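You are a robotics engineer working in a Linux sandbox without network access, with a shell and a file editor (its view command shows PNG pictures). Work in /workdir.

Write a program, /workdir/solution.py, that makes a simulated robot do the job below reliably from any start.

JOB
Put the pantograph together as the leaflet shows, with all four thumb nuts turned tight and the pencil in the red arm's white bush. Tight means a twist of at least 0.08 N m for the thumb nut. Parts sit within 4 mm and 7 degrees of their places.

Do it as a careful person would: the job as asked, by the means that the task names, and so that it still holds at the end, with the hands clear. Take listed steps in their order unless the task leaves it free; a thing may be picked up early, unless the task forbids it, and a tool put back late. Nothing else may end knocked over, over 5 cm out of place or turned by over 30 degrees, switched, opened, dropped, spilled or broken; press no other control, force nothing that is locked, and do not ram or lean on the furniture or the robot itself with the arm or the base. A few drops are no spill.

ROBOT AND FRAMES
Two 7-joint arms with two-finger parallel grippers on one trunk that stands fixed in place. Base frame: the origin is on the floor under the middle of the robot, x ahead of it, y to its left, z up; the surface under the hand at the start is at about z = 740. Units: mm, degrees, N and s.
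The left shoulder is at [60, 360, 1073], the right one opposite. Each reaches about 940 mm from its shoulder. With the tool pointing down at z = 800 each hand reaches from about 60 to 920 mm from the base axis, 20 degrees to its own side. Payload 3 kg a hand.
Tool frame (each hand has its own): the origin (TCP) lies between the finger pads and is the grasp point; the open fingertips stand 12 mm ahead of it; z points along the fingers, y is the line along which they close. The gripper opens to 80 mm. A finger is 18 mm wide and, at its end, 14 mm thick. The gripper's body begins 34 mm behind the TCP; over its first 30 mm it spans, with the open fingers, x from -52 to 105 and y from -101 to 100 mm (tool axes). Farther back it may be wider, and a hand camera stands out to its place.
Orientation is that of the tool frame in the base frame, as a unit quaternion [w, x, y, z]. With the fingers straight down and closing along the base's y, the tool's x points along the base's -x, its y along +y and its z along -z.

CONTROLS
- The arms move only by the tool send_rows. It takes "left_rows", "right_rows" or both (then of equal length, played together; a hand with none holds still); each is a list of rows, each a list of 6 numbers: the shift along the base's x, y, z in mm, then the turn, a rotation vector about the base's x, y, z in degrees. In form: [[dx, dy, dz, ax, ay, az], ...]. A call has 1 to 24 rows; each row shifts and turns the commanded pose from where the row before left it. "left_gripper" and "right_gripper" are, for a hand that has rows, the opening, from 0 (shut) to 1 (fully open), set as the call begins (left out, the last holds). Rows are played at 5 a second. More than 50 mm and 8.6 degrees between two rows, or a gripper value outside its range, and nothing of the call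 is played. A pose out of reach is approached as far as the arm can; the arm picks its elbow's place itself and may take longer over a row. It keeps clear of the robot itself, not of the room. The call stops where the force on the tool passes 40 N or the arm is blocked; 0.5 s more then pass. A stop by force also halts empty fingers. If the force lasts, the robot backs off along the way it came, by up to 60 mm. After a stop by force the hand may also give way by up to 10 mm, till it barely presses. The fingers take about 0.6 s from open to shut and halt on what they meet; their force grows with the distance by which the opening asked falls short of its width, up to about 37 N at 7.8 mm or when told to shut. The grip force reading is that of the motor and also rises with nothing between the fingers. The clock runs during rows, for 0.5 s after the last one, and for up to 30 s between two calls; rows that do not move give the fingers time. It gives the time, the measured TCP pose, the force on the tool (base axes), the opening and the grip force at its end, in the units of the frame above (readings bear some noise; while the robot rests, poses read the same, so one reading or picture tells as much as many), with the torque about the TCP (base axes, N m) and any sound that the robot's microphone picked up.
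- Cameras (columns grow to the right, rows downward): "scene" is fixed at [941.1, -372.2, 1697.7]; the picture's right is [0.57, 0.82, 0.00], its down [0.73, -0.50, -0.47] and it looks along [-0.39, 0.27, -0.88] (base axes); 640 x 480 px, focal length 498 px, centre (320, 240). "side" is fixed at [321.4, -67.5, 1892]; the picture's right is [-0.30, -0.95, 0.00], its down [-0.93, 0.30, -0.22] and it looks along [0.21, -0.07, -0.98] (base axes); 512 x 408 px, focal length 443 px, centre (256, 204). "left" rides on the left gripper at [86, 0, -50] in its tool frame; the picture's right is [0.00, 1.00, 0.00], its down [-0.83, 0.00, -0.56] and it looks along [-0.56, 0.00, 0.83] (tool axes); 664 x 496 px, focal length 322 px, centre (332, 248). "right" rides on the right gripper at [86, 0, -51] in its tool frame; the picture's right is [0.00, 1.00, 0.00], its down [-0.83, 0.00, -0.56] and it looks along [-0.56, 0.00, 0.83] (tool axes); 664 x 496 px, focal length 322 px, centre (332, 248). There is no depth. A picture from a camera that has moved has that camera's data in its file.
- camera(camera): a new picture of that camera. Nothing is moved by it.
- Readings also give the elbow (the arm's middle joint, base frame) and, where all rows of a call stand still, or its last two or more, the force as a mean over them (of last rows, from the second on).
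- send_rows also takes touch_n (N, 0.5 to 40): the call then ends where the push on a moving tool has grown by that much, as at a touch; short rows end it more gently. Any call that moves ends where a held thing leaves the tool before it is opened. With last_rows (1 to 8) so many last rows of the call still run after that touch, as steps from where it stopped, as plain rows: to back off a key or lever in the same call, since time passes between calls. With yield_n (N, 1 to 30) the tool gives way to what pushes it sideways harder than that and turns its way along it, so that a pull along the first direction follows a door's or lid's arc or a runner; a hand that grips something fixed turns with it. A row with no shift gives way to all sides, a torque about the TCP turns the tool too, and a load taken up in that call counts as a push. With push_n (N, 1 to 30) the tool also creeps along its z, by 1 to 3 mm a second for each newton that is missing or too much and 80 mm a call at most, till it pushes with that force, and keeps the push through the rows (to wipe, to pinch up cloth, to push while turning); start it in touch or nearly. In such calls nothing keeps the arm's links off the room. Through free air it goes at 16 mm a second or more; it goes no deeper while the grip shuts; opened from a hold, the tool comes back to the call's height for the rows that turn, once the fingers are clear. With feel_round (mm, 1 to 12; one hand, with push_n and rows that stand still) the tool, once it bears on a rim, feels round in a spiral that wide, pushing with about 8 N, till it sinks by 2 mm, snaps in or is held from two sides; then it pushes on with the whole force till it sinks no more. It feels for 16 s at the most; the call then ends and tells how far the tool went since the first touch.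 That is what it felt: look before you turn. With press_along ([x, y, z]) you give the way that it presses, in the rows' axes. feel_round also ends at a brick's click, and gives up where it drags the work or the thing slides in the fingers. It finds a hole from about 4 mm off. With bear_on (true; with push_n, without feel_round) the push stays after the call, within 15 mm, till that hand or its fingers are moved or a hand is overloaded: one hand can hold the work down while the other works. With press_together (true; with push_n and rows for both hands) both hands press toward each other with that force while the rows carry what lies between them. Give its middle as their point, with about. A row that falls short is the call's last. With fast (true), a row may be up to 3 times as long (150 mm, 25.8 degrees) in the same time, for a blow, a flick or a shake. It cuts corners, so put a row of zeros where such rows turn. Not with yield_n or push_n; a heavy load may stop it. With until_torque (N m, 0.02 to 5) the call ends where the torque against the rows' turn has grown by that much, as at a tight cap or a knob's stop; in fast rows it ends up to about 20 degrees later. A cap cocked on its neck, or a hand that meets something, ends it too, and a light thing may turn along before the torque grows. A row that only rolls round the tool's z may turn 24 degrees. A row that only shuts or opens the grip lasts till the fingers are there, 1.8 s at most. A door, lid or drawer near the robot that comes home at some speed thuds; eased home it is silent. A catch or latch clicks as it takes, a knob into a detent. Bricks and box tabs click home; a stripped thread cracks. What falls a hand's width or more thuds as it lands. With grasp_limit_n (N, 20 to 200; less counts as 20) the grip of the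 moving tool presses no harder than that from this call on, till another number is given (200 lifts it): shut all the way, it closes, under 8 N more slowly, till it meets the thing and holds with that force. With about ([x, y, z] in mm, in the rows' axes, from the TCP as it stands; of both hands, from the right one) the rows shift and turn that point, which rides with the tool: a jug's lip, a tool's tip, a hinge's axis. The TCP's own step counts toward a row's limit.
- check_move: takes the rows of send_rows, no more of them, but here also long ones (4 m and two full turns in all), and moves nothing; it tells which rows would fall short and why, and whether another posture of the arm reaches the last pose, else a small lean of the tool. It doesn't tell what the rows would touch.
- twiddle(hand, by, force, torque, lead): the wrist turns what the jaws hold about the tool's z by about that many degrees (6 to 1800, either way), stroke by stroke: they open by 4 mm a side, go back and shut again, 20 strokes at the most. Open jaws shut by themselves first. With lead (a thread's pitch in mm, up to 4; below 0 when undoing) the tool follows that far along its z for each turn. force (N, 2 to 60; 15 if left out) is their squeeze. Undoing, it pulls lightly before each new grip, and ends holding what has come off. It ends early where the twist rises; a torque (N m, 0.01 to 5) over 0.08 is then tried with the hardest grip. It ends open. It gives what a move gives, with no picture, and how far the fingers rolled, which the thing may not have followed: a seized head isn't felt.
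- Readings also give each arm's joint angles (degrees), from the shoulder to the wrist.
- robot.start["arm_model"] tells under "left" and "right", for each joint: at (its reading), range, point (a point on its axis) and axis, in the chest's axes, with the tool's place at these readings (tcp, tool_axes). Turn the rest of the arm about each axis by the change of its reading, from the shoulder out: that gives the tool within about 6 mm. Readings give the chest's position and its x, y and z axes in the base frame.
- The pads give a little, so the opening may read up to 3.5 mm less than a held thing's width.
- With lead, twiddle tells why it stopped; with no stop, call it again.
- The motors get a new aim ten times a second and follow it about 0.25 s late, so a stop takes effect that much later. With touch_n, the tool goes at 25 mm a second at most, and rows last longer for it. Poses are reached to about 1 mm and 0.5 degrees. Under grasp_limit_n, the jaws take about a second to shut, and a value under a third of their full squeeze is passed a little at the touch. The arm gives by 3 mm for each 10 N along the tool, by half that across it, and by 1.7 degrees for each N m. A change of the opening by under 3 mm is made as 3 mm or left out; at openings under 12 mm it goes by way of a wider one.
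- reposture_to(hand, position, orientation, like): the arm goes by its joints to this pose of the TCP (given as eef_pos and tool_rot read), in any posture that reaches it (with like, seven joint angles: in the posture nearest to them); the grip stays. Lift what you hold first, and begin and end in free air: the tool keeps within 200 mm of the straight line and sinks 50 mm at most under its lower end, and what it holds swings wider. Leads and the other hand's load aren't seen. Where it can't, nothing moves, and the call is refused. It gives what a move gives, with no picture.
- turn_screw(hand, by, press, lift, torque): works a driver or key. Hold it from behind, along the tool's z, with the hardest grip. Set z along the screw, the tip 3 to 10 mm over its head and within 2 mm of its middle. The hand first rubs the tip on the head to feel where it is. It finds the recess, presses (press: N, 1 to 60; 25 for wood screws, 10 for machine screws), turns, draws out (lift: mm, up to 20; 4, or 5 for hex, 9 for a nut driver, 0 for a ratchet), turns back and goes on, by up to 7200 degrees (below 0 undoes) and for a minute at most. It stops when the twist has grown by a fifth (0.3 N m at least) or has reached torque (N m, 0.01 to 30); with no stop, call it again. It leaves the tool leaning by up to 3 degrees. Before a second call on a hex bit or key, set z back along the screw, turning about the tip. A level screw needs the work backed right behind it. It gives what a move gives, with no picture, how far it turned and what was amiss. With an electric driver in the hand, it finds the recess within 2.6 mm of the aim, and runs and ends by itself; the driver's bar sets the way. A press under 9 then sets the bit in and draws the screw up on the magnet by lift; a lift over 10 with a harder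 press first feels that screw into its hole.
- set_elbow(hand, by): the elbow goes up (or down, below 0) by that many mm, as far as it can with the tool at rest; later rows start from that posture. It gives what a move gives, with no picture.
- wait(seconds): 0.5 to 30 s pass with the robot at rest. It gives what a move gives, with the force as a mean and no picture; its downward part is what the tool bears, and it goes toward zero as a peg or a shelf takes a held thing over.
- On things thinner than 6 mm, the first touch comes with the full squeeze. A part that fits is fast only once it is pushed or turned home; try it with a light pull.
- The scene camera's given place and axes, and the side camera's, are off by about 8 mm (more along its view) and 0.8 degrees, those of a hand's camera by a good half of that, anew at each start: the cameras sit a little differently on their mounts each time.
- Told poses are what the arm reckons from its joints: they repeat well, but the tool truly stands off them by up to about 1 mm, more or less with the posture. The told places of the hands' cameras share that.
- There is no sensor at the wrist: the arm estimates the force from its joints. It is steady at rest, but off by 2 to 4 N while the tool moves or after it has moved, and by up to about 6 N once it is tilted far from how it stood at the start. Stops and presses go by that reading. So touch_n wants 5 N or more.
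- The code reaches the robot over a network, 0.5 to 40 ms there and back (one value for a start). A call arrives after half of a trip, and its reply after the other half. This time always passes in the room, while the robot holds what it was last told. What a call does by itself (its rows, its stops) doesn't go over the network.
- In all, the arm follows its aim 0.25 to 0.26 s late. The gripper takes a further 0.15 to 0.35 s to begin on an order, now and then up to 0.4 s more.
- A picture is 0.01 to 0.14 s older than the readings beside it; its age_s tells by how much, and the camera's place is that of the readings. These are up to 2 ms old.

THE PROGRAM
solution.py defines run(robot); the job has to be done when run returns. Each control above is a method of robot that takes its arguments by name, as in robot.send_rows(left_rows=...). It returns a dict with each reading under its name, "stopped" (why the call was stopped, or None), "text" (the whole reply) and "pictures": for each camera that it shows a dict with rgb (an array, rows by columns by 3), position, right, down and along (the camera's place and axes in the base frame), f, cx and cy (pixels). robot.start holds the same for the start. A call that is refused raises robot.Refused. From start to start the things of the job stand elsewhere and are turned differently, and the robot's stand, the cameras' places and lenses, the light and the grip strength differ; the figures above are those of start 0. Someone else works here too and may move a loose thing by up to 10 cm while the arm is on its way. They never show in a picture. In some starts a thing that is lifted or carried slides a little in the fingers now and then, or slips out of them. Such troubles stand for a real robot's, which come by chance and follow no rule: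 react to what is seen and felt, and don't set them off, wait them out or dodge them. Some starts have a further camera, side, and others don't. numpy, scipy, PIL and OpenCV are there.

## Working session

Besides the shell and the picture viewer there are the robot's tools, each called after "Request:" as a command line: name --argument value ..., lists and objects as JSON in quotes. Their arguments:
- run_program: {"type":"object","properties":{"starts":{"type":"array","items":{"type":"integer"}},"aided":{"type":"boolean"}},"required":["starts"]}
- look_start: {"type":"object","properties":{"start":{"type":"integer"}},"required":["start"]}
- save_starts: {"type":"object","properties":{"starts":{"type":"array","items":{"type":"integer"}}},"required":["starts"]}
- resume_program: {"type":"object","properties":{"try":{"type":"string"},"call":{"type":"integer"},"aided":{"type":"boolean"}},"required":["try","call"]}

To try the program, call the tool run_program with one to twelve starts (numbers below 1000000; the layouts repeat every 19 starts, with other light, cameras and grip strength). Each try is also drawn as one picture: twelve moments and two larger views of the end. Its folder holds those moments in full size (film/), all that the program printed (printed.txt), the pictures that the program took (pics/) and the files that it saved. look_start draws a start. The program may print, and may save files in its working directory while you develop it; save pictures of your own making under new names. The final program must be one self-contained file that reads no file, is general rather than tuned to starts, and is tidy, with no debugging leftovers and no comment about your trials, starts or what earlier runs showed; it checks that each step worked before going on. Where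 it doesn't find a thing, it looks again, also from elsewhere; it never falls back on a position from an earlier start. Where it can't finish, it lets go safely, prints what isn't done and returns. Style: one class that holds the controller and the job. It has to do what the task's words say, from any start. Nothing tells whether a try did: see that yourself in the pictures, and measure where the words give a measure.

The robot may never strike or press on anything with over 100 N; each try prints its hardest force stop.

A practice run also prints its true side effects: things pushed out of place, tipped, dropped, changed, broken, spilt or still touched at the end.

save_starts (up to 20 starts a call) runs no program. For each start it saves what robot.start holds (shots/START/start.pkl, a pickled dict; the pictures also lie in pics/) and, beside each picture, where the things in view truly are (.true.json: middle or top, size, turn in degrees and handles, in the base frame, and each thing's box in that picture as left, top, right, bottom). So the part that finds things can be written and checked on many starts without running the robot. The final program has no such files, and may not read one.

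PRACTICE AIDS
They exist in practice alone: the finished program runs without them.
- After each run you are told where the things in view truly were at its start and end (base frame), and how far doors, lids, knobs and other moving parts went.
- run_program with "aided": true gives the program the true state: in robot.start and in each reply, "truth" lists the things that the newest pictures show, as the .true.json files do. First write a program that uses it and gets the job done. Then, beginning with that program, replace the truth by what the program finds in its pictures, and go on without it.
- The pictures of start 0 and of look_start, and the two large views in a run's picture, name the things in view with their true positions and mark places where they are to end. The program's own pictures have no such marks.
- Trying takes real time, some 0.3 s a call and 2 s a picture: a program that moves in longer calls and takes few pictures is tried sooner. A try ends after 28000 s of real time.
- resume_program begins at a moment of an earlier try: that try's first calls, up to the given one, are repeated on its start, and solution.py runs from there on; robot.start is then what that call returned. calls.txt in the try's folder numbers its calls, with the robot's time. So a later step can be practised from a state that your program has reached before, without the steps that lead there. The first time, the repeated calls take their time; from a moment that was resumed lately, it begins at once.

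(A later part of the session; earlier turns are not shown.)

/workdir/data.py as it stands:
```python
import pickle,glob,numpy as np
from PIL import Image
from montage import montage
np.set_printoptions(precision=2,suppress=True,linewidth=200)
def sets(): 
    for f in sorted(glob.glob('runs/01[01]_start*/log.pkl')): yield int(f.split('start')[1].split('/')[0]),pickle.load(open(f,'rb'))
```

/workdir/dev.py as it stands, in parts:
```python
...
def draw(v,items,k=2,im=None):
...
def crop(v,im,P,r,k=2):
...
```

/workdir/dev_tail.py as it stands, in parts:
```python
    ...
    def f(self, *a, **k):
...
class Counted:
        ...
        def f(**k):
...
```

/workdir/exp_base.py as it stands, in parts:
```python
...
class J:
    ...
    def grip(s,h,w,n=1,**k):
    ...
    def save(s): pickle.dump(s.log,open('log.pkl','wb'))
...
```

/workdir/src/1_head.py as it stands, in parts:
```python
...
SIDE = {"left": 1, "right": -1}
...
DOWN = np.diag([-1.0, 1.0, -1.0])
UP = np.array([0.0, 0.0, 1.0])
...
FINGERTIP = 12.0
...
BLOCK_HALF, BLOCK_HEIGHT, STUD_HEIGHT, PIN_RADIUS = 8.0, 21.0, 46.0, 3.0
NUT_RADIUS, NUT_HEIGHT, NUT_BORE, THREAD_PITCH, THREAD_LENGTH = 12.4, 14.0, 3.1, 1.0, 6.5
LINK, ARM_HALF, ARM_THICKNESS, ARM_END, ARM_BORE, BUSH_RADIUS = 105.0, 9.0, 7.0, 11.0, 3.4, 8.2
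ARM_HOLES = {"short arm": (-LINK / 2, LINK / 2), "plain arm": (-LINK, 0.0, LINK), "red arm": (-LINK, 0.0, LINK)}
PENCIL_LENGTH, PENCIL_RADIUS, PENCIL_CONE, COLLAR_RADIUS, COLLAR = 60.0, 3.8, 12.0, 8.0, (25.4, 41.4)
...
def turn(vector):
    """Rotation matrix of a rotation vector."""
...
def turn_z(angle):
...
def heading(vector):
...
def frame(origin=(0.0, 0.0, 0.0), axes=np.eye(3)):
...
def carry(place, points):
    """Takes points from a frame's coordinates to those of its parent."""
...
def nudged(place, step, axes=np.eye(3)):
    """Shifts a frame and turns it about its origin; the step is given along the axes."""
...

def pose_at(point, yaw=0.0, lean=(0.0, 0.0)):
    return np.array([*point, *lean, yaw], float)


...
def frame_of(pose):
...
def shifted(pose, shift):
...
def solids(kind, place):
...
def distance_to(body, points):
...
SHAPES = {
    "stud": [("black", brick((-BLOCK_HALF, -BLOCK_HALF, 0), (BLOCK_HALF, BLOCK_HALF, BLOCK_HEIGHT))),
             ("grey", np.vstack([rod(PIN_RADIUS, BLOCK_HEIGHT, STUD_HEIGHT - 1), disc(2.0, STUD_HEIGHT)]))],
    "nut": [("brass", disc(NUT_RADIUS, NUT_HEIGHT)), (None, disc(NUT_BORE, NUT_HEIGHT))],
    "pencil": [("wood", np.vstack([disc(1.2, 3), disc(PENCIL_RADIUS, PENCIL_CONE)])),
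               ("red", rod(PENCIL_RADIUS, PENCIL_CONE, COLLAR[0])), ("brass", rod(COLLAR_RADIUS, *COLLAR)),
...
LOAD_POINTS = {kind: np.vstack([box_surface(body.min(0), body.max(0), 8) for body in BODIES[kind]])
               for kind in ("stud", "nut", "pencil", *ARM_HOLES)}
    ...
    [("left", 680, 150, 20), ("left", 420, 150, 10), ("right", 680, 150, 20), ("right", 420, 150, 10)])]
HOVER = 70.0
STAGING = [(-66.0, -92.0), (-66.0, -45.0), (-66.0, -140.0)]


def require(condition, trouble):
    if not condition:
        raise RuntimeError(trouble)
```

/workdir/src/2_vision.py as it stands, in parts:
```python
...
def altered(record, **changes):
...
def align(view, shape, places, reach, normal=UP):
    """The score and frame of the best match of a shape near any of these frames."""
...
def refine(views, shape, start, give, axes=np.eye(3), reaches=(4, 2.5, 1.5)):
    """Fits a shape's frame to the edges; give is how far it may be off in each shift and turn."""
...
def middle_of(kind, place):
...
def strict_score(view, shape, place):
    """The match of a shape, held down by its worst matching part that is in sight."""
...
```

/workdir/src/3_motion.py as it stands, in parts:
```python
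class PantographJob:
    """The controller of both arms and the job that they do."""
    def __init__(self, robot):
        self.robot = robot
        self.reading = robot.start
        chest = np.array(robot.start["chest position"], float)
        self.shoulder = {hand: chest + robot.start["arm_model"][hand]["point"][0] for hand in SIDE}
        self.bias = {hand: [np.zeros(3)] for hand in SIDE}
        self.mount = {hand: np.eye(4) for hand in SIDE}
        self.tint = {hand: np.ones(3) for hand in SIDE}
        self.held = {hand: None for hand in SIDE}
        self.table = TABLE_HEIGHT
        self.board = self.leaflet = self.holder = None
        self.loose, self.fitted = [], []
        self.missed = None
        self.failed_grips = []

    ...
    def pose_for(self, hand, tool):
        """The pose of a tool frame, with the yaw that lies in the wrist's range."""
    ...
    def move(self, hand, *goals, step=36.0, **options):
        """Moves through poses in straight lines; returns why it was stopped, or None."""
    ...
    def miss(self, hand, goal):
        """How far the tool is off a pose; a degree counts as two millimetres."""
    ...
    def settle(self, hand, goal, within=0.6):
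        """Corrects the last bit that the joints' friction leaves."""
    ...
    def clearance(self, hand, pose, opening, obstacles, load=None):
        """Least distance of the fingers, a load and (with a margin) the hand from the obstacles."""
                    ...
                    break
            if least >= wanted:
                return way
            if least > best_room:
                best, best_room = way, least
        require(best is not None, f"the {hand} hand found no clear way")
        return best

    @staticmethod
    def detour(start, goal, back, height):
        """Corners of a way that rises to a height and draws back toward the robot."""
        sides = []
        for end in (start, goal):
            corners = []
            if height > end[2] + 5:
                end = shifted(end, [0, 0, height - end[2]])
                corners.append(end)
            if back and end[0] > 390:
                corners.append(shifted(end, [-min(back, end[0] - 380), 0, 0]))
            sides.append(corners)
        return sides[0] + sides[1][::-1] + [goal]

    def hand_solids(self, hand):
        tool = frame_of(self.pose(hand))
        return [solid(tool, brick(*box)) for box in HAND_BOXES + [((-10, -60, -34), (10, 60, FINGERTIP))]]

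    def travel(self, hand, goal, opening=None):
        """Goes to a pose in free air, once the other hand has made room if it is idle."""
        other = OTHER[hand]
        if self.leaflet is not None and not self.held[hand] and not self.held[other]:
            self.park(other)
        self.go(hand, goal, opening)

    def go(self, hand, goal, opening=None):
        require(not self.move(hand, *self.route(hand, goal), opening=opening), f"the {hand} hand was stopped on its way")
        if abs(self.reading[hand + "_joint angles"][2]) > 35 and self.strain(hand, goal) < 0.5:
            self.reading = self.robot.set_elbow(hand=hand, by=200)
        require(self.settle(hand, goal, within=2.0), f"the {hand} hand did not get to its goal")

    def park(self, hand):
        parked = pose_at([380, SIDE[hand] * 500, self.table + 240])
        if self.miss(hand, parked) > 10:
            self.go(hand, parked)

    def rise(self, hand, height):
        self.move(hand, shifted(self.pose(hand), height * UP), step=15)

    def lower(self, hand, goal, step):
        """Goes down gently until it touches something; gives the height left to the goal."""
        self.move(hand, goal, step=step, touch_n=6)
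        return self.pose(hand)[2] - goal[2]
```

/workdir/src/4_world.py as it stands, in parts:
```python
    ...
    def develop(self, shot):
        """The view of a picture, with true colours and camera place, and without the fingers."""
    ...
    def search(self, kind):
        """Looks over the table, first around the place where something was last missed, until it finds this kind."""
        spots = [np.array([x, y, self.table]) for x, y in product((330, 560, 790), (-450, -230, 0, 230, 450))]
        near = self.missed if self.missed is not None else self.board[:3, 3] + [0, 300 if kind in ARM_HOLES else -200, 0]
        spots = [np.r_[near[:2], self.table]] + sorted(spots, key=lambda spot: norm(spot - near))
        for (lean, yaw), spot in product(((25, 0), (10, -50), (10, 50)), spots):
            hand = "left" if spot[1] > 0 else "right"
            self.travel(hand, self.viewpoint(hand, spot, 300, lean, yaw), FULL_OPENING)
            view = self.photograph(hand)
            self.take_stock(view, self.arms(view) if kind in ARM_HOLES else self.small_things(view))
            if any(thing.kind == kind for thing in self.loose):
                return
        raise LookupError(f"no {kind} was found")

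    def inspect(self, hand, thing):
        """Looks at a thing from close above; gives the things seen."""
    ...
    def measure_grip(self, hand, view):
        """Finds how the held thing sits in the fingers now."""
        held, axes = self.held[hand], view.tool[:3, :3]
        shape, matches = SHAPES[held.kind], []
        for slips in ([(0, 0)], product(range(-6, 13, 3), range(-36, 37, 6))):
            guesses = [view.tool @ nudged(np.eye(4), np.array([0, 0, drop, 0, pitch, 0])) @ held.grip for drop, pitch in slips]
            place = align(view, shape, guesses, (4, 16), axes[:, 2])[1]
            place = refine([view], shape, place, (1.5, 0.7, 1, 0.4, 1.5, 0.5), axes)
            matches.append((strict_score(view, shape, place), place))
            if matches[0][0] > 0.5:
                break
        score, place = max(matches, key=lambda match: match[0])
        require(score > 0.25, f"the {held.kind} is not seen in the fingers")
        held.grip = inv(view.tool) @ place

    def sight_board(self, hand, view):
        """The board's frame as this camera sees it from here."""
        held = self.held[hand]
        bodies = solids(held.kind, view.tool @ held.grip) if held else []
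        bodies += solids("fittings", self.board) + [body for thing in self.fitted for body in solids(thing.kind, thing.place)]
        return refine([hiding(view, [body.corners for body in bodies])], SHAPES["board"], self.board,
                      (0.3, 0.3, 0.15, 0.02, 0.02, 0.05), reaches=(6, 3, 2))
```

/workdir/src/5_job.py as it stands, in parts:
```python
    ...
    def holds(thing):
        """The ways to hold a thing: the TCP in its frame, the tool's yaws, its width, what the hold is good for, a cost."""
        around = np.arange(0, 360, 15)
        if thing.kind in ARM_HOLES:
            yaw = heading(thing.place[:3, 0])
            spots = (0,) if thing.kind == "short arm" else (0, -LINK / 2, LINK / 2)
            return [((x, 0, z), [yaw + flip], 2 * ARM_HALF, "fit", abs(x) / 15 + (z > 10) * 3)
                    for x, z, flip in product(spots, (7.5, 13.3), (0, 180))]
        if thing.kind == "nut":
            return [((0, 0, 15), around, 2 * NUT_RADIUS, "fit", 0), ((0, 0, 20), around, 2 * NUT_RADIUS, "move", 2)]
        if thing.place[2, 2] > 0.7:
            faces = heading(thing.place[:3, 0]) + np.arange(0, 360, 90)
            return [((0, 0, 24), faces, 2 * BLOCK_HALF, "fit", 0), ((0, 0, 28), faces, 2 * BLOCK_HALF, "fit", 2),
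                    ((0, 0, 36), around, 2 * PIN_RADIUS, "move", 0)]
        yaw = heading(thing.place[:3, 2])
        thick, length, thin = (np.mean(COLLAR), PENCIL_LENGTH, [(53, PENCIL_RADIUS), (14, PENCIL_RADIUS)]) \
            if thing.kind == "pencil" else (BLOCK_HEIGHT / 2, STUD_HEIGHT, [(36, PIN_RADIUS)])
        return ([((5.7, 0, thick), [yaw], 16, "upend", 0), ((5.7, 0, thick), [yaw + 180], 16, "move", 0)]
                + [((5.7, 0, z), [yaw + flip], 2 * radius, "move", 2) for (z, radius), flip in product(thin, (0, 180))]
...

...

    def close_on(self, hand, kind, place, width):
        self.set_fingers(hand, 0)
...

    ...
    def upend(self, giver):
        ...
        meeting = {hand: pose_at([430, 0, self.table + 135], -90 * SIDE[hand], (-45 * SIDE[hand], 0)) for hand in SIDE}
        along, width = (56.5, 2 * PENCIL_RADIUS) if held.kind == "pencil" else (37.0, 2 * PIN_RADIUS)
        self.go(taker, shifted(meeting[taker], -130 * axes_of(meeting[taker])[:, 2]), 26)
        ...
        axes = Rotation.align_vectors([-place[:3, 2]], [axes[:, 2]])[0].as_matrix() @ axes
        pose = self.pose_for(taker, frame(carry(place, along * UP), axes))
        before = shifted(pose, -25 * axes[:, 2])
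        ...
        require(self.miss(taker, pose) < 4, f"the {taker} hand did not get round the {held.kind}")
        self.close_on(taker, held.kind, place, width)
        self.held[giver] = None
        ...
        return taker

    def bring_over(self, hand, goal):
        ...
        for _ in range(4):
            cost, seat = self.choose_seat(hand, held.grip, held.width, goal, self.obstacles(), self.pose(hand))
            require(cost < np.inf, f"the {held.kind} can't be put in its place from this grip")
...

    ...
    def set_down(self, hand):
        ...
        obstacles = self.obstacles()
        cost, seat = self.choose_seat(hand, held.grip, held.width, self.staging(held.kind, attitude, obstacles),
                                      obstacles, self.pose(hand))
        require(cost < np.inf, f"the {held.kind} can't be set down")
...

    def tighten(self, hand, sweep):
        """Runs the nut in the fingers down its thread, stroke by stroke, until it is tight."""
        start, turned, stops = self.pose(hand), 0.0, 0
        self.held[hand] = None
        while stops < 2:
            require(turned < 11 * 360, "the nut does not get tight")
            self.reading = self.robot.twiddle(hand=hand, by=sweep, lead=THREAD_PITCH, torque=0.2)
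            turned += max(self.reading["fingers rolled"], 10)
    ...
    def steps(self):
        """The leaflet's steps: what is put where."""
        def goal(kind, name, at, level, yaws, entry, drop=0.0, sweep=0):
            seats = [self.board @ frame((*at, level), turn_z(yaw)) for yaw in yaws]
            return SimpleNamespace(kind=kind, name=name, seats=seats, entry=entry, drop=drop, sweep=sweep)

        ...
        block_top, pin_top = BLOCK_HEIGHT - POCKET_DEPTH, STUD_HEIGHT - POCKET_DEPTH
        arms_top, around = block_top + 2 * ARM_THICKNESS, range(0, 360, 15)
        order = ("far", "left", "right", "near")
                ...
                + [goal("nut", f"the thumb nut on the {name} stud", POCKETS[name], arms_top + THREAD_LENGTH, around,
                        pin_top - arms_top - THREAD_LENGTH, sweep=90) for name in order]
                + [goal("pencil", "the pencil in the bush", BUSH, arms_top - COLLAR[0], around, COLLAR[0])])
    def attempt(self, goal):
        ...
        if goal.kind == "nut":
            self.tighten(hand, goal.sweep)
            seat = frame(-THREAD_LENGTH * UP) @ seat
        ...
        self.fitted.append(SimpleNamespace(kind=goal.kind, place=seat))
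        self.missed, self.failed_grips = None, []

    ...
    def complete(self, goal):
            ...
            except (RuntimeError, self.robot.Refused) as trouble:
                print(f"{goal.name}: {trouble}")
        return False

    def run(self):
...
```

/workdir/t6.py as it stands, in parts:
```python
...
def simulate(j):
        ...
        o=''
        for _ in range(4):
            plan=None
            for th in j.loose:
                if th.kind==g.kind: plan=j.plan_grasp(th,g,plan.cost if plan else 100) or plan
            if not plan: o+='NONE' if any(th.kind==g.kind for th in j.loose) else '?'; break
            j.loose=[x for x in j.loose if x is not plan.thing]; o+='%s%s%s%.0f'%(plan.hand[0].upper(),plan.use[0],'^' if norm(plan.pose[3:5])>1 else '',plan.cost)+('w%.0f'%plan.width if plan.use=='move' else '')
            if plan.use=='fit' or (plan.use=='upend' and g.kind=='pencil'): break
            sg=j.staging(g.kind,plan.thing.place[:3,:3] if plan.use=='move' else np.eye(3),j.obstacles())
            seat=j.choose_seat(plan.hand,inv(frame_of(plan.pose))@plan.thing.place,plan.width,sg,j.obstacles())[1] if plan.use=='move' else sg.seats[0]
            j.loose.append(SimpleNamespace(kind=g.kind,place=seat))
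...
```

View /workdir/view/lay.png

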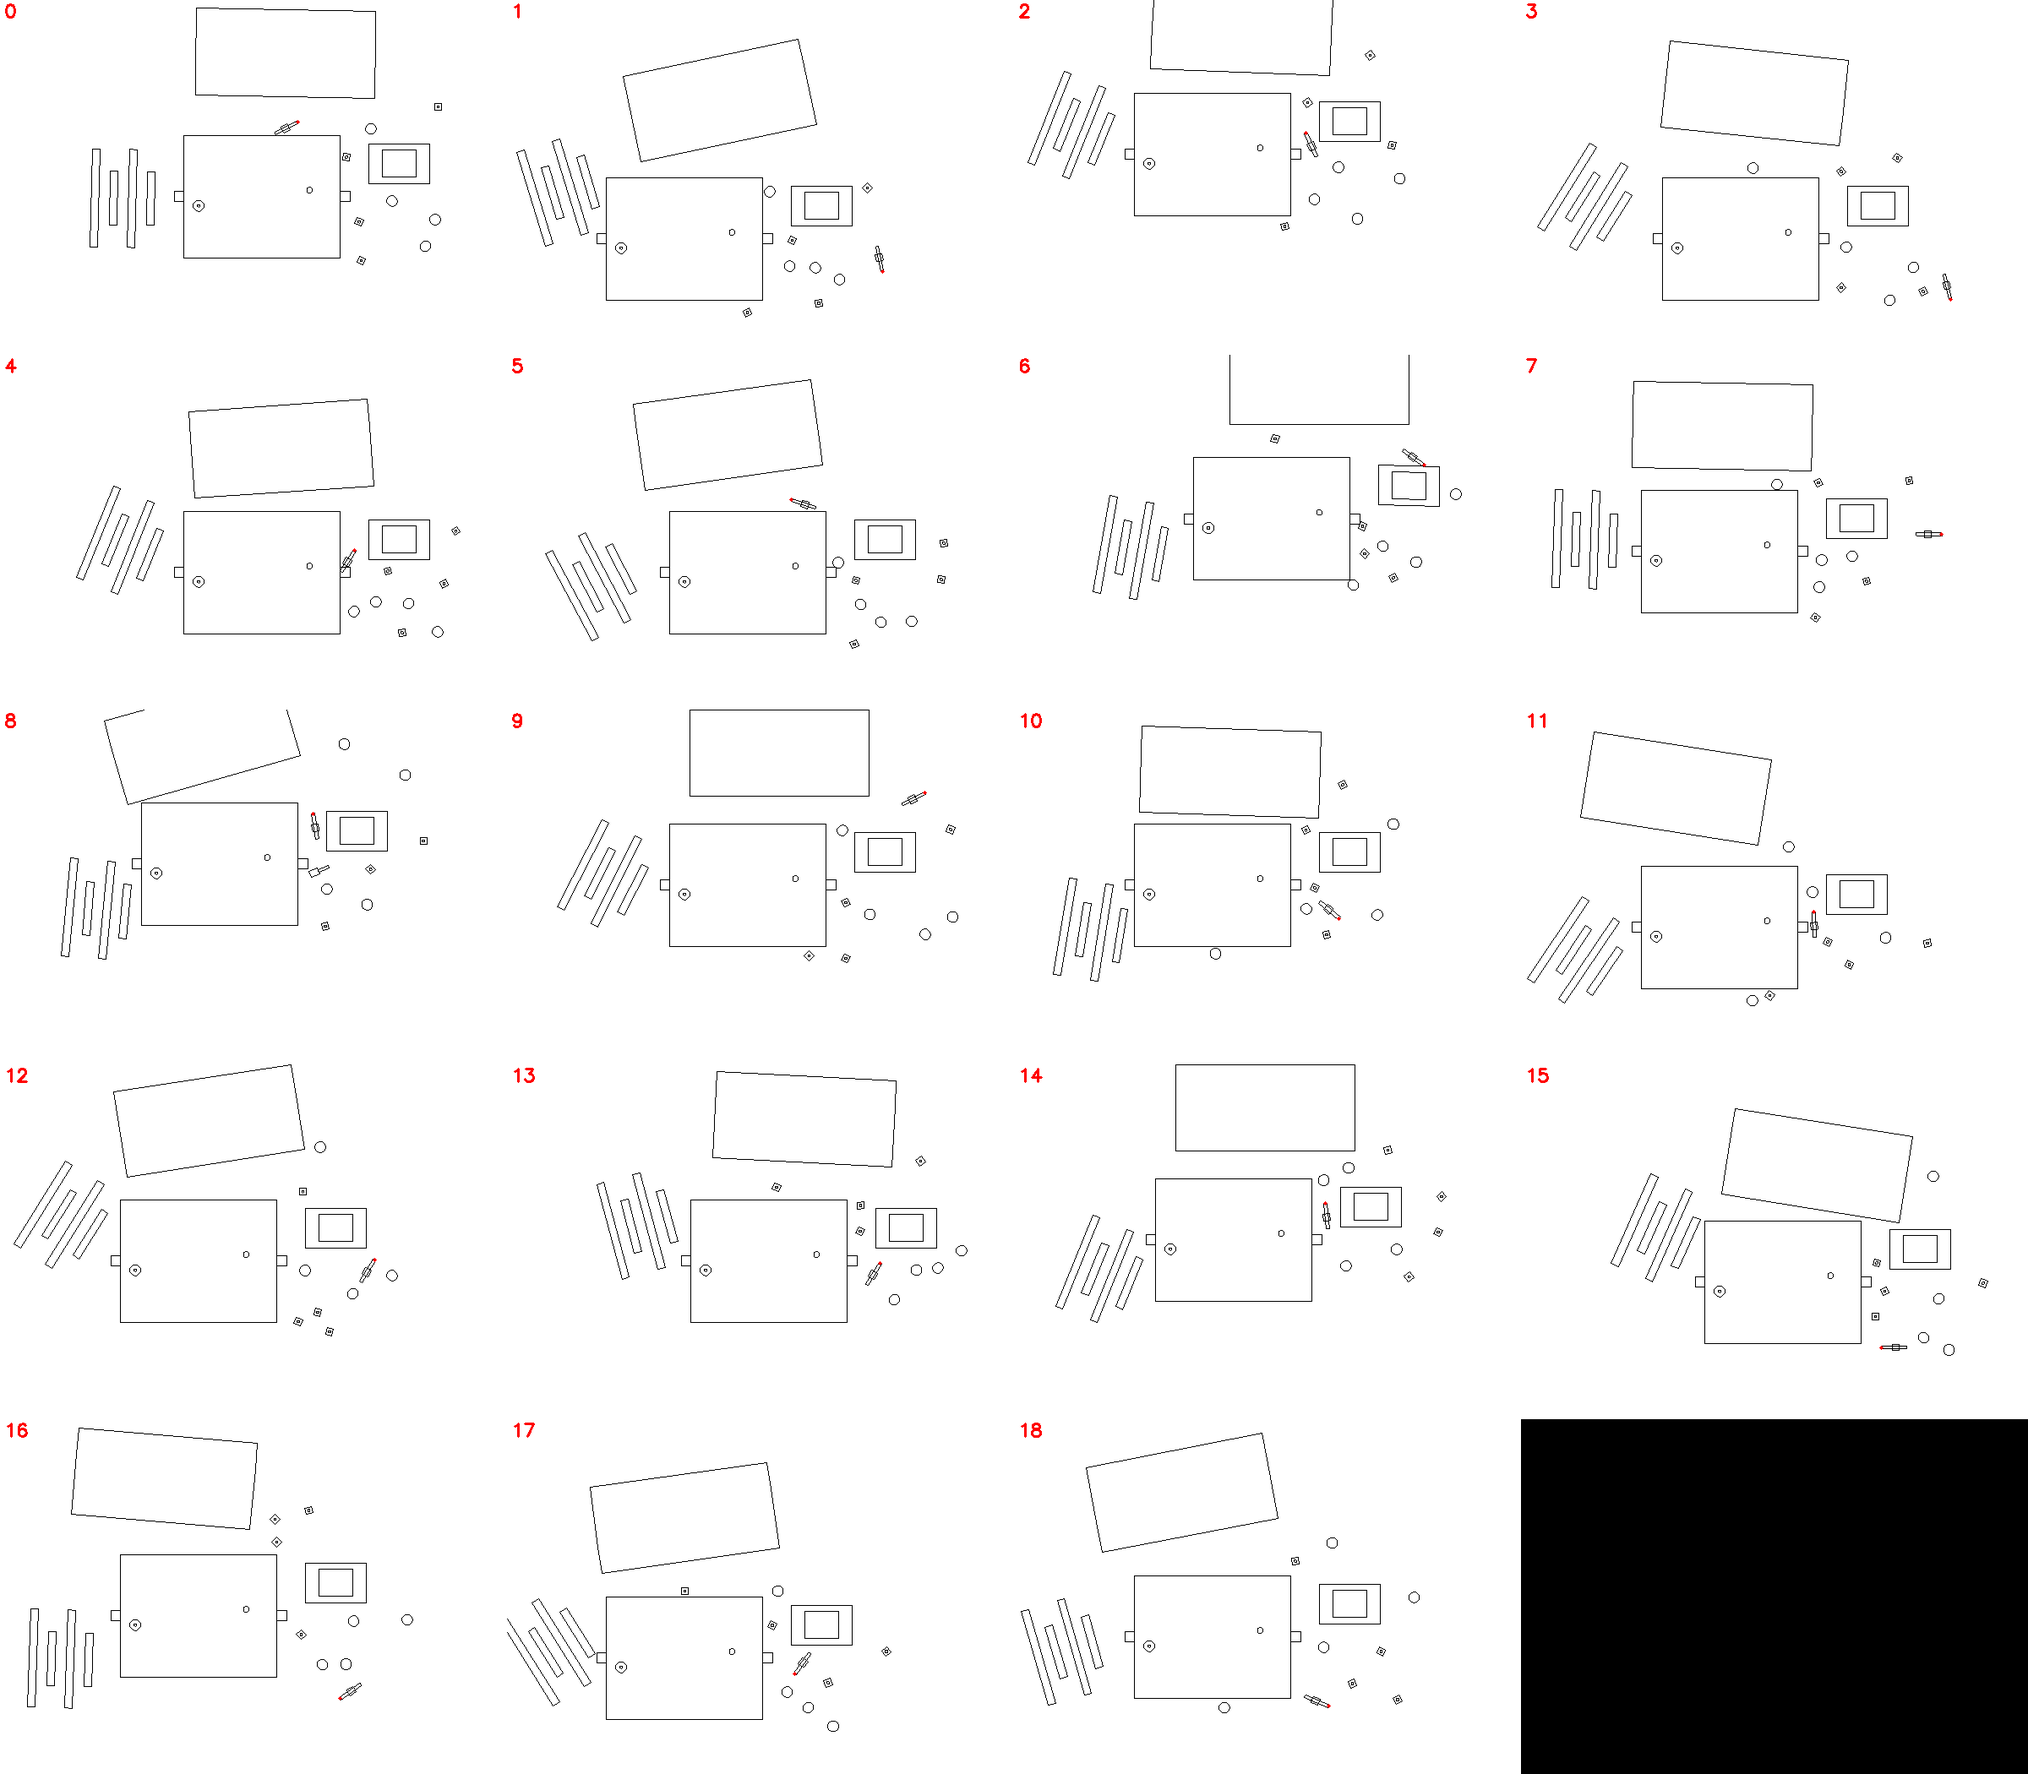

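```bash
cd /workdir && cat >> dev.py <<'E'
def log_of(run):
    Lg=pickle.load(open(glob.glob('runs/%s*/log.pkl'%run)[0],'rb'))
    return Lg
ST=pickle.load(open('shots/0/start.pkl','rb'))
def at(l):
    j=PantographJob(SimpleNamespace(start=ST)); vars(j).update(pickle.loads(l['state'])); j.reading=l['read']
    s=SimpleNamespace(**vars(l['shot'])); s.picture=dict(s.picture,rgb=cv2.imdecode(s.picture['rgb'],1))
    return j,s,j.develop(s)
def sheet_of(ims,n,name='view/m.png'):
    ims=list(ims); ims+=[ims[0]*0]*(-len(ims)%n); Image.fromarray(np.vstack([np.hstack(ims[i:i+n]) for i in range(0,len(ims),n)])).save(name)
def f6(m): return np.r_[m[:3, 3], Rotation.from_matrix(m[:3, :3]).as_rotvec(degrees=True)]
E
cat > t7.py <<'E'
from dev import *
ims=[]
for l in log_of(sys.argv[1]):
    j,s,v=at(l); h=j.held[s.hand]
    if not h: continue
    g0=h.grip.copy()
    try: j.measure_grip(s.hand,v)
    except RuntimeError as e: print(e)
    print(l['call'],h.kind,f6(h.grip@inv(g0)),'%.2f'%strict_score(v,SHAPES[h.kind],v.tool@h.grip))
    if len(sys.argv)<3 or str(l['call']) in sys.argv[2:]:
        im=draw(v,[(h.kind,v.tool@g0,(255,0,255)),(h.kind,v.tool@h.grip)],k=2); ims.append(crop(v,im,v.tool[:3,3],200))
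sheet_of(ims,4)
E
python t7.py 013 37 61 134 189 206 506 518 88
```

```text
37 stud [-3.93 -0.24  2.4   0.07  0.45  0.01] 0.33
61 stud [-4.09 -0.28  2.22 -0.04  0.31  0.04] 0.35
88 stud [-3.28 -0.33  1.74 -0.07  3.66  0.06] 0.47
90 stud [ 0.82  0.03 -0.13 -0.06 -1.8   0.04] 0.42
113 stud [-4.02 -0.39  2.17  0.08  0.3  -0.04] 0.47
134 plain arm [-1.18 -0.31  0.64  0.   -0.13 -0.14] 0.58
152 short arm [-0.42 -0.33  0.29 -0.14 -0.1  -0.11] 0.64
172 red arm [-0.09 -0.27  0.58 -0.   -0.1   0.01] 0.67
189 short arm [-0.93 -0.3   0.27 -0.02 -0.23 -0.06] 0.37
206 nut [ 0.72 -0.29 -0.23 -0.01 -0.13  0.01] 0.74
279 nut [ 0.16 -0.26 -0.26  0.16 -0.11 -0.  ] 0.63
353 nut [-0.37 -0.2  -0.25 -0.02 -0.67  0.  ] 0.55
432 nut [ 0.2  -0.21 -0.3   0.1  -0.35  0.  ] 0.69
506 pencil [-2.47 -0.26  1.84  0.   -0.14 -0.25] 0.52
518 pencil [-3.9  -0.31  4.88 -0.13 -0.98 -0.01] 0.49
```

View /workdir/view/m.png

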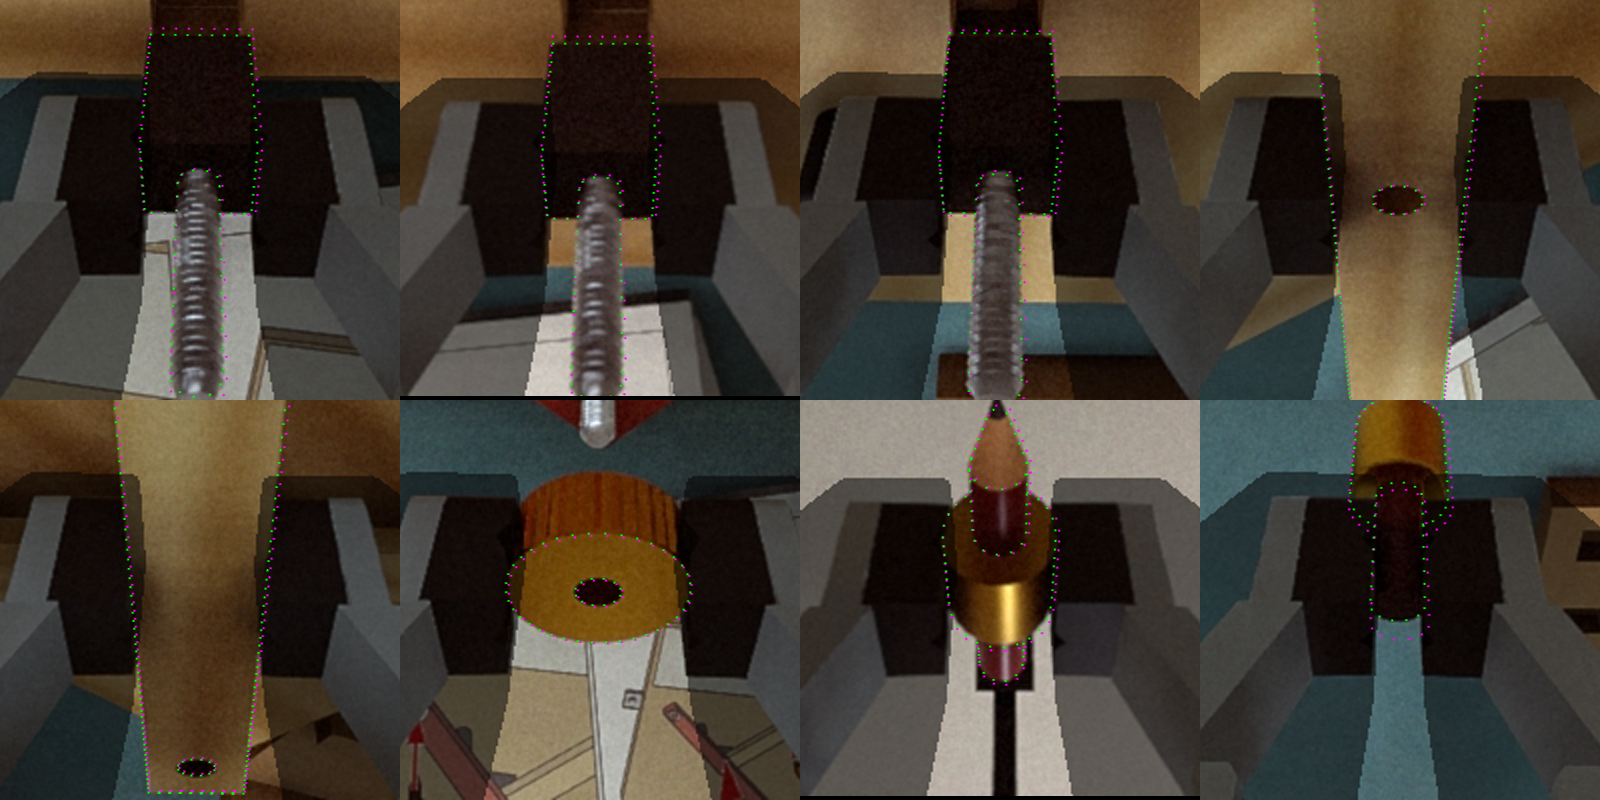

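```bash
cd /workdir && cp -r src src_v1 && python - <<'E'
import re
p='src/5_job.py'; s=open(p).read()
head=s[:s.index('    @staticmethod\n    def holds')]
tail=s[s.index('    def close_on'):]
mid='''    @staticmethod
    def holds(thing):
        """The ways to hold a thing: the TCP in its frame, the tool's yaws, the width, what it is good for, a cost."""
        def hold(spot, yaws, width, use, cost=0.0):
            return SimpleNamespace(spot=spot, yaws=yaws, width=width, use=use, cost=cost)

        yaw = heading(thing.place[:3, 0])
        if thing.kind in ARM_HOLES:
            spots = (0,) if thing.kind == "short arm" else (0, -LINK / 2, LINK / 2)
            return [hold((x, 0, z), [yaw + flip], 2 * ARM_HALF, "fit", abs(x) / 15 + cost)
                    for x, (z, cost), flip in product(spots, ((7.5, 0), (13.3, 3)), (0, 180))]
        if thing.kind == "nut":
            return [hold((0, 0, 15), AROUND, 2 * NUT_RADIUS, "fit"), hold((0, 0, 20), AROUND, 2 * NUT_RADIUS, "move", 2)]
        if is_upright(thing.place):
            faces = yaw + np.arange(0, 360, 90)
            return [hold((0, 0, 24), faces, 2 * BLOCK_HALF, "fit"), hold((0, 0, 28), faces, 2 * BLOCK_HALF, "fit", 2),
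                    hold((0, 0, 36), AROUND, 2 * PIN_RADIUS, "move")]
        yaw, body = heading(thing.place[:3, 2]), LYING[thing.kind]
        return ([hold((5.7, 0, body.thick), [yaw], 2 * BLOCK_HALF, "upend"),
                 hold((5.7, 0, body.thick), [yaw + 180], 2 * BLOCK_HALF, "move")]
                + [hold((5.7, 0, z), [yaw + flip], body.width, "move", 2) for z, flip in product(body.thin, (0, 180))]
                + [hold((5.7, y, body.length / 2), [yaw + side], body.length, "move", 4 + abs(y) / 2)
                   for y, side in product((0, -4.5, 4.5), (90, -90))])

    def awkwardness(self, hand, pose, opening, obstacles):
        """The cost of working at a pose; infinite where that can't be done."""
        strain = max(self.strain(hand, pose), self.strain(hand, shifted(pose, HOVER * UP)))
        room = self.clearance(hand, pose, opening, obstacles) if strain <= 1 else 0
        return np.inf if room < 0.6 else 4 * strain ** 2 + 6 / min(room, 12)

    def choose_stroke(self, hand, pose, obstacles):
        """The cost and the angle of the best clockwise stroke of the fingers round a nut."""
        costs = [self.awkwardness(hand, pose - pose_at(np.zeros(3), angle), 2 * NUT_RADIUS + 13, obstacles)
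                 for angle in range(0, 91, 15)]
        return min((max(costs[:count + 1]) + 6 - count, 15 * count) for count in range(2, 7))

    def choose_seat(self, hand, held, goal, obstacles, near=None):
        """The cost and the frame of the goal's seat that suits a grip best."""
        choices = []
        for seat in goal.seats:
            pose = shifted(self.pose_for(hand, seat @ inv(held.grip)), goal.drop * UP)
            cost = (self.choose_stroke(hand, pose, obstacles)[0] if goal.kind == "nut"
                    else self.awkwardness(hand, pose, held.width + 10, obstacles))
            choices.append((cost + (0 if near is None else abs(pose[5] - near[5]) / 90), seat))
        return min(choices, key=lambda choice: choice[0])

    def staging(self, kind, attitude, obstacles):
        """The goal of setting a thing down on the blank paper, to take it up again better."""
        lowest = min(body.corners[:, 2].min() for body in solids(kind, frame(axes=attitude)))
        for spot in STAGING:
            middle = carry(self.board, (*spot, 0.5))
            if all(distance_to(body, middle[None] + 12 * UP)[0] > 30 for body in obstacles if norm(body.half) < 150):
                break
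        yaws = AROUND if is_upright(attitude) else np.arange(-75, 76, 15) - heading(attitude[:, 2])
        seats = [frame(axes=turn_z(yaw) @ attitude) for yaw in yaws]
        seats = [frame(np.r_[(middle - middle_of(kind, seat))[:2], middle[2] - lowest]) @ seat for seat in seats]
        return SimpleNamespace(kind=None, seats=seats, drop=0.0)

    def plan_hold(self, hand, thing, hold, lean, obstacles, limit):
        """The cheapest yaw and opening for a hold, or None if that costs more than a limit."""
        angle, best = np.radians(abs(lean)), None
        pads = carry(thing.place, hold.spot) + (9.5 * np.sin(angle) + 4 * np.cos(angle) - FINGERTIP) * UP
        for gap, yaw in product((5.5, 2.5), hold.yaws):
            tool = frame(pads, turn_z(yaw) @ turn([0, lean, 0]) @ DOWN) @ frame((4 - FINGERTIP) * UP)
            pose, opening = self.pose_for(hand, tool), hold.width + 2 * gap
            cost = hold.cost + abs(lean) / 10 + 6 / gap + self.reluctance(hand, pose)
            if cost < limit:
                cost += self.awkwardness(hand, pose, opening, obstacles)
            if cost < limit:
                limit, best = cost, SimpleNamespace(
                    thing=thing, hand=hand, pose=pose, grip=inv(tool) @ thing.place, width=hold.width,
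                    opening=opening, use="move" if lean else hold.use, cost=cost)
        return best

    def reluctance(self, hand, pose):
        """The cost of going to a pose: higher for a long way, and where a grip has failed before."""
        failures = sum(plan.hand == hand and norm(pose - plan.pose) < 25 for plan in self.failed)
        return min(self.miss(hand, shifted(pose, HOVER * UP)) / 40, 1.5) + abs(pose[5]) / 300 + 8 * failures

    def plan_grasp(self, thing, goal, obstacles, limit):
        """The cheapest way under a limit to take a thing up, straight for its goal or by way of the paper."""
        staging = self.staging(thing.kind, thing.place[:3, :3], obstacles)
        is_staged = norm((middle_of(thing.kind, staging.seats[0]) - middle_of(thing.kind, thing.place))[:2]) < 25
        detour, best = 32 if is_staged else 12, None
        for lean, hand, hold in product(LEANS, SIDE, self.holds(thing)):
            plan = self.plan_hold(hand, thing, hold, lean, obstacles, limit - detour * bool(lean or hold.use == "move"))
            if plan is None:
                continue
            onward = {"upend": 0, "move": np.inf}.get(plan.use)
            if plan.use == "fit":
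                onward = self.choose_seat(hand, plan, goal, obstacles)[0]
            if onward > detour:
                plan.use, onward = "move", detour + self.choose_seat(hand, plan, staging, obstacles)[0]
            plan.cost += onward
            if plan.cost < limit:
                limit, best = plan.cost, plan
        return best

    def plan_drag(self, thing, goal, obstacles, limit):
        """The cheapest way under a limit to slide a lying thing lengthwise to where it can be gripped."""
        top = carry(thing.place, (BLOCK_HALF + FINGERTIP, 0, LYING[thing.kind].thick))
        points, best = carry(thing.place, LOAD_POINTS[thing.kind]), None
        for shift in np.outer((25, -25, 45, -45, 70, -70), thing.place[:3, 2]):
            if min(distance_to(body, np.vstack([points + shift / 2, points + shift])).min() for body in obstacles) < -1:
                continue
            onward = self.plan_grasp(altered(thing, place=frame(shift) @ thing.place), goal, obstacles, limit - 15)
            for hand, side, lean in product(SIDE, (90, -90) if onward else (), (0, -10, 10)):
                pose = self.pose_for(hand, frame(top, turn_z(heading(shift) + side) @ turn([0, lean, 0]) @ DOWN))
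                cost = 15 + onward.cost + norm(shift) / 30 + abs(lean) / 3 + self.reluctance(hand, pose)
                cost += max(self.awkwardness(hand, end, 0, obstacles) for end in (pose, shifted(pose, shift)))
                if cost < limit:
                    limit, best = cost, SimpleNamespace(thing=thing, hand=hand, pose=pose, shift=shift, opening=30,
                                                        use="drag", cost=cost)
        return best

    def plan_fetch(self, goal):
        """The cheapest way to get one of the loose things that a goal needs, or None."""
        best = None
        for thing in self.loose:
            if thing.kind == goal.kind:
                obstacles = self.obstacles(thing)
                best = self.plan_grasp(thing, goal, obstacles, best.cost if best else 100) or best
                if not is_upright(thing.place) and (best is None or best.cost > 35):
                    best = self.plan_drag(thing, goal, obstacles, best.cost if best else 100) or best
        return best

    # ------------------------------------------------------------------ handling

    def approach(self, goal):
        """Brings a hand over a thing that a goal needs, freshly seen from there; gives the plan to take it."""
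        fresh, looked = [], None
        for _ in range(10):
            if not any(thing.kind == goal.kind for thing in self.loose):
                self.search(goal.kind)
            plan = self.plan = self.plan_fetch(goal)
            if plan is None:
                self.loose = [thing for thing in self.loose if thing.kind != goal.kind]
                raise RuntimeError(f"no {goal.kind} can be gripped")
            hover = shifted(plan.pose, HOVER * UP)
            if looked == plan.hand and any(thing is plan.thing for thing in fresh) and self.miss(plan.hand, hover) < 20:
                return plan
            self.travel(plan.hand, hover, plan.opening)
            fresh, looked = self.inspect(plan.hand, plan.thing), plan.hand
        raise RuntimeError(f"no {goal.kind} was seen clearly")

    def descend(self, plan, opening):
        """Brings the fingers down to a plan's pose, gently for the last part."""
        hand, thing = plan.hand, plan.thing
        top = max(body.corners[:, 2].max() for body in solids(thing.kind, thing.place))
        above = shifted(plan.pose, (top + FINGERTIP + 10 - plan.pose[2]) * UP)
        self.move(hand, above, step=15, opening=opening)
        require(self.settle(hand, above), f"the {hand} hand does not reach the {thing.kind}")
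        require(self.lower(hand, plan.pose, 2.5) < 3, f"the fingers met something beside the {thing.kind}")

    def drag(self, plan):
        """Slides a thing along under the shut fingertips."""
        self.descend(plan, 0)
        self.move(plan.hand, shifted(self.pose(plan.hand), plan.shift), step=4, push_n=6)
        plan.thing.place = frame(plan.shift) @ plan.thing.place
        self.rise(plan.hand, HOVER)

    def grasp(self, plan):
        """Takes a thing up and lifts it."""
        self.descend(plan, plan.opening)
        self.settle(plan.hand, plan.pose, within=1.2)
        self.close_on(plan.hand, plan.thing.kind, plan.thing.place, plan.width)
        self.loose = [other for other in self.loose if other is not plan.thing]
        self.rise(plan.hand, HOVER)

'''
s=head+mid+tail
def rep(a,b):
    global s
    assert a in s,a
    s=s.replace(a,b)
rep('''along, width = (56.5, 2 * PENCIL_RADIUS) if held.kind == "pencil" else (37.0, 2 * PIN_RADIUS)''','body = LYING[held.kind]')
rep('carry(place, along * UP)','carry(place, body.handle * UP)')
rep('self.close_on(taker, held.kind, place, width)','self.close_on(taker, held.kind, place, body.width)')
rep('self.choose_seat(hand, held.grip, held.width, goal, self.obstacles(), self.pose(hand))','self.choose_seat(hand, held, goal, self.obstacles(), self.pose(hand))')
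rep('''self.choose_seat(hand, held.grip, held.width, self.staging(held.kind, attitude, obstacles),
                                      obstacles, self.pose(hand))''','self.choose_seat(hand, held, self.staging(held.kind, attitude, obstacles), obstacles, self.pose(hand))')
rep('def tighten(self, hand, sweep):','def tighten(self, hand):')
rep('''        self.held[hand] = None
        while stops''','''        stroke, self.held[hand] = self.choose_stroke(hand, start, self.obstacles())[1], None
        while stops''')
rep('by=sweep','by=stroke')
rep('drop=0.0, sweep=0):','drop=0.0):'); rep('drop=drop, sweep=sweep)','drop=drop)'); rep(', sweep=90)',')')
rep('arms_top, around = block_top + 2 * ARM_THICKNESS, range(0, 360, 15)','arms_top = block_top + 2 * ARM_THICKNESS'); rep(', around,',', AROUND,')
rep('''        for _ in range(4):
            plan = self.approach(goal.kind, goal)
            self.grasp(plan)
''','''        for _ in range(6):
            plan = self.approach(goal)
            hand = plan.hand
            if plan.use == "drag":
                self.drag(plan)
                continue
            self.grasp(plan)
''')
rep('self.tighten(hand, goal.sweep)','self.tighten(hand)')
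rep('self.missed, self.failed_grips = None, []','self.missed, self.failed = None, []')
rep('''                print(f"{goal.name}: {trouble}")
''','''                print(f"{goal.name}: {trouble}")
                self.failed += [self.plan] if self.plan else []
''')
open(p,'w').write(s)
p='src/3_motion.py'; s=open(p).read()
rep('''        self.missed = None
        self.failed_grips = []''','''        self.missed = None
        self.plan, self.failed = None, []''')
open(p,'w').write(s)
p='src/1_head.py'; s=open(p).read()
rep('HOVER = 70.0\n','''HOVER = 70.0
AROUND = range(0, 360, 15)
LEANS = (0, -15, 15, -28, 28, -42, 42)
LYING = {"stud": SimpleNamespace(length=STUD_HEIGHT, thick=BLOCK_HEIGHT / 2, thin=(36,), handle=37.0, width=2 * PIN_RADIUS),
         "pencil": SimpleNamespace(length=PENCIL_LENGTH, thick=np.mean(COLLAR), thin=(53, 14), handle=56.5,
                                   width=2 * PENCIL_RADIUS)}
''')
rep('def pose_at(','''def is_upright(place):
    return place[2, 2] > 0.7


def pose_at(''')
open(p,'w').write(s)
p='src/4_world.py'; s=open(p).read()
a=s.index('        held, axes = self.held[hand], view.tool'); b=s.index('    def sight_board')
s=s[:a]+'''        held, axes = self.held[hand], view.tool[:3, :3]
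        shape, best_score = SHAPES[held.kind], 0.12
        give = (1.5 if held.kind in ARM_HOLES else 0.15, 0.7, 1, 0.4, 1.5, 0.5)
        for slips in ([(0, 0)], product(range(-6, 13, 3), range(-36, 37, 6))):
            guesses = [view.tool @ nudged(np.eye(4), np.array([0, 0, drop, 0, pitch, 0])) @ held.grip
                       for drop, pitch in slips]
            place = refine([view], shape, align(view, shape, guesses, (4, 16), axes[:, 0])[1], give, axes)
            score = strict_score(view, shape, place)
            if score > best_score + 0.08:
                held.grip, best_score = inv(view.tool) @ place, score
            if best_score > 0.55:
                break

'''+s[b:]
rep('raise LookupError','raise RuntimeError')
open(p,'w').write(s)
p='t6.py'; s=open(p).read()
rep('''            plan=None
            for th in j.loose:
                if th.kind==g.kind: plan=j.plan_grasp(th,g,plan.cost if plan else 100) or plan
''','''            plan=j.plan_fetch(g)
            if plan and plan.use=='drag': o+='D%s%.0f(%.0f)'%(plan.hand[0],plan.cost,norm(plan.shift)); plan.thing.place=frame(plan.shift)@plan.thing.place; continue
''')
rep("j.choose_seat(plan.hand,inv(frame_of(plan.pose))@plan.thing.place,plan.width,sg,j.obstacles())","j.choose_seat(plan.hand,plan,sg,j.obstacles())")
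rep("'^' if norm","'^%.0f:'%norm(plan.pose[3:5]) if norm")
open(p,'w').write(s)
E
python t7.py 013 37 61 134 189 206 506 518 88; timeout 550 python t6.py
```

```text
37 stud [-0.23 -0.33 -1.23 -0.02  0.48  0.05] 0.23
61 stud [-0.54 -0.26  0.01  0.02  1.29 -0.04] 0.30
88 stud [-0.39 -0.32  0.19 -0.16  0.86  0.06] 0.41
90 stud [ 0.78  0.04 -0.1  -0.05 -1.78  0.04] 0.42
113 stud [-0.55 -0.31 -0.   -0.14  1.32  0.08] 0.43
134 plain arm [-1.18 -0.31  0.64  0.   -0.13 -0.14] 0.58
152 short arm [-0.41 -0.33  0.28 -0.14 -0.1  -0.11] 0.64
172 red arm [-0.17 -0.27  0.62 -0.   -0.08  0.01] 0.67
189 short arm [-0.47 -0.3   0.2  -0.06 -0.33 -0.06] 0.29
206 nut [ 0.13 -0.28  0.15  0.   -0.47  0.02] 0.74
279 nut [ 0.05 -0.26 -0.19  0.16 -0.18 -0.  ] 0.63
353 nut [ 0.11 -0.19 -0.55 -0.   -0.4   0.  ] 0.55
432 nut [ 0.11 -0.21 -0.25  0.1  -0.4   0.  ] 0.69
506 pencil [-0.14 -0.15  0.08 -0.    1.1  -0.36] 0.47
518 pencil [ 0.66 -0.26 -0.62 -0.02 -0.7  -0.01] 0.36
0 Rf6 Rf6 Lf6 Rf7 Lf5 Lf4 Lf7 Lf4 Rf5 Rf5 Rf5 Rf5 Dr55(70)Rm^15:27w60Ru6 t8
1 Lf6 Lf6 Rf6 Rf6 Lf5 Lf5 Lf8 Lf4 Lf5 Lf5 Rf5 Lf6 Ru6 t8
2 Lf6 Rm16w6Lf6 Rf9 Rm^28:19w6Lf6 Lf5 Lf4 Lf7 Lf4 Lf6 Lf5 Rf6 Rf6 Rm24w8Lu6 t8
3 Rf6 Rf6 Lf6 Lf7 Lf5 Lf4 Lf8 Lf4 Lf5 Rf5 Lf5 Rf6 Ru8 t7
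4 Rf6 Rf6 Rf6 Rf7 Lf5 Lf4 Lf7 Lf4 Rf5 Rf5 Lf5 Rf6 Rm24w8Lu6 t7
5 Rf6 Rf6 Rf6 Lf6 Lf5 Lf4 Lf7 Lf4 Rf5 Rf5 Lf5 Rf6 Dr46(45)Rm26w60Lu6 t11
6 Rf8 Rf7 Rf6 Rm^28:19w6Lf6 Lf5 Lf4 Lf9 Lf4 Rf7 Lf6 Rf5 Rf5 Rm24w8Lu6 t8
7 Lf6 Lf6 Rf6 Rf6 Lf5 Lf4 Lf7 Lf4 Lf5 Lf5 Rf5 Rf6 Ru6 t8
8 Lf7 Rm16w16Lf5 Rf6 Rm24w6Lu6Lf5 Lf5 Lf4 Lf8 Lf4 Lf8 Rm18w25Lf5 Rf9 Rm^42:26w25Lf5 Rm24w8Lu6 t9
9 Lf6 Rf6 Rf6 Rf10 Lf5 Lf5 Lf8 Lf4 Rf7 Rf6 Rf5 Rf5 Ru7 t6
10 Lf6 Lf6 Rf8 Rm^15:19w6Rf6 Lf5 Lf4 Lf8 Lf5 Lf7 Lf5 Rf5 Rf5 Ru6 t7
11 Lf6 Lf6 Rf6 Lf10 Lf5 Lf5 Lf8 Lf4 Lf5 Lf5 Rf5 Rf5 Rm26w60Lu6 t9
12 Lf6 Lf6 Rf6 Lf6 Lf5 Lf5 Lf8 Lf4 Lf5 Lf5 Rf5 Rf9 Ru7 t6
13 Rf6 Rf6 Rf6 Rf6 Lf5 Lf4 Lf8 Lf4 Rf5 Rf5 Rf5 Rf5 Ru7 t6
14 Rf9 Rf8 Rf6 Rf6 Lf5 Lf4 Lf8 Lf4 Lf5 Rf8 Rf5 Rf7 Ru8 t6
15 Rf6 Rf6 Rf6 Rf6 Lf5 Lf5 Lf8 Lf4 Rf7 Rf6 Rf7 Rm^15:20w25Rf5 Lu6 t7
16 Lf6 Rf10 Rf8 Rm^15:17w6Lf6 Lf5 Lf4 Lf7 Lf4 Lf5 Lf5 Rf5 Rf5 Lu6 t8
17 Lf6 Rf7 Lf8 Rf9 Lf5 Lf4 Lf8 Lf4 Lf5 Lf5 Rf5 Lf5 Lu6 t7
18 Lf6 Lf6 Rf5 Rf6 Lf5 Lf4 Lf8 Lf4 Lf5 Lf5 Rf5 Rf5 Ru6 t6
```

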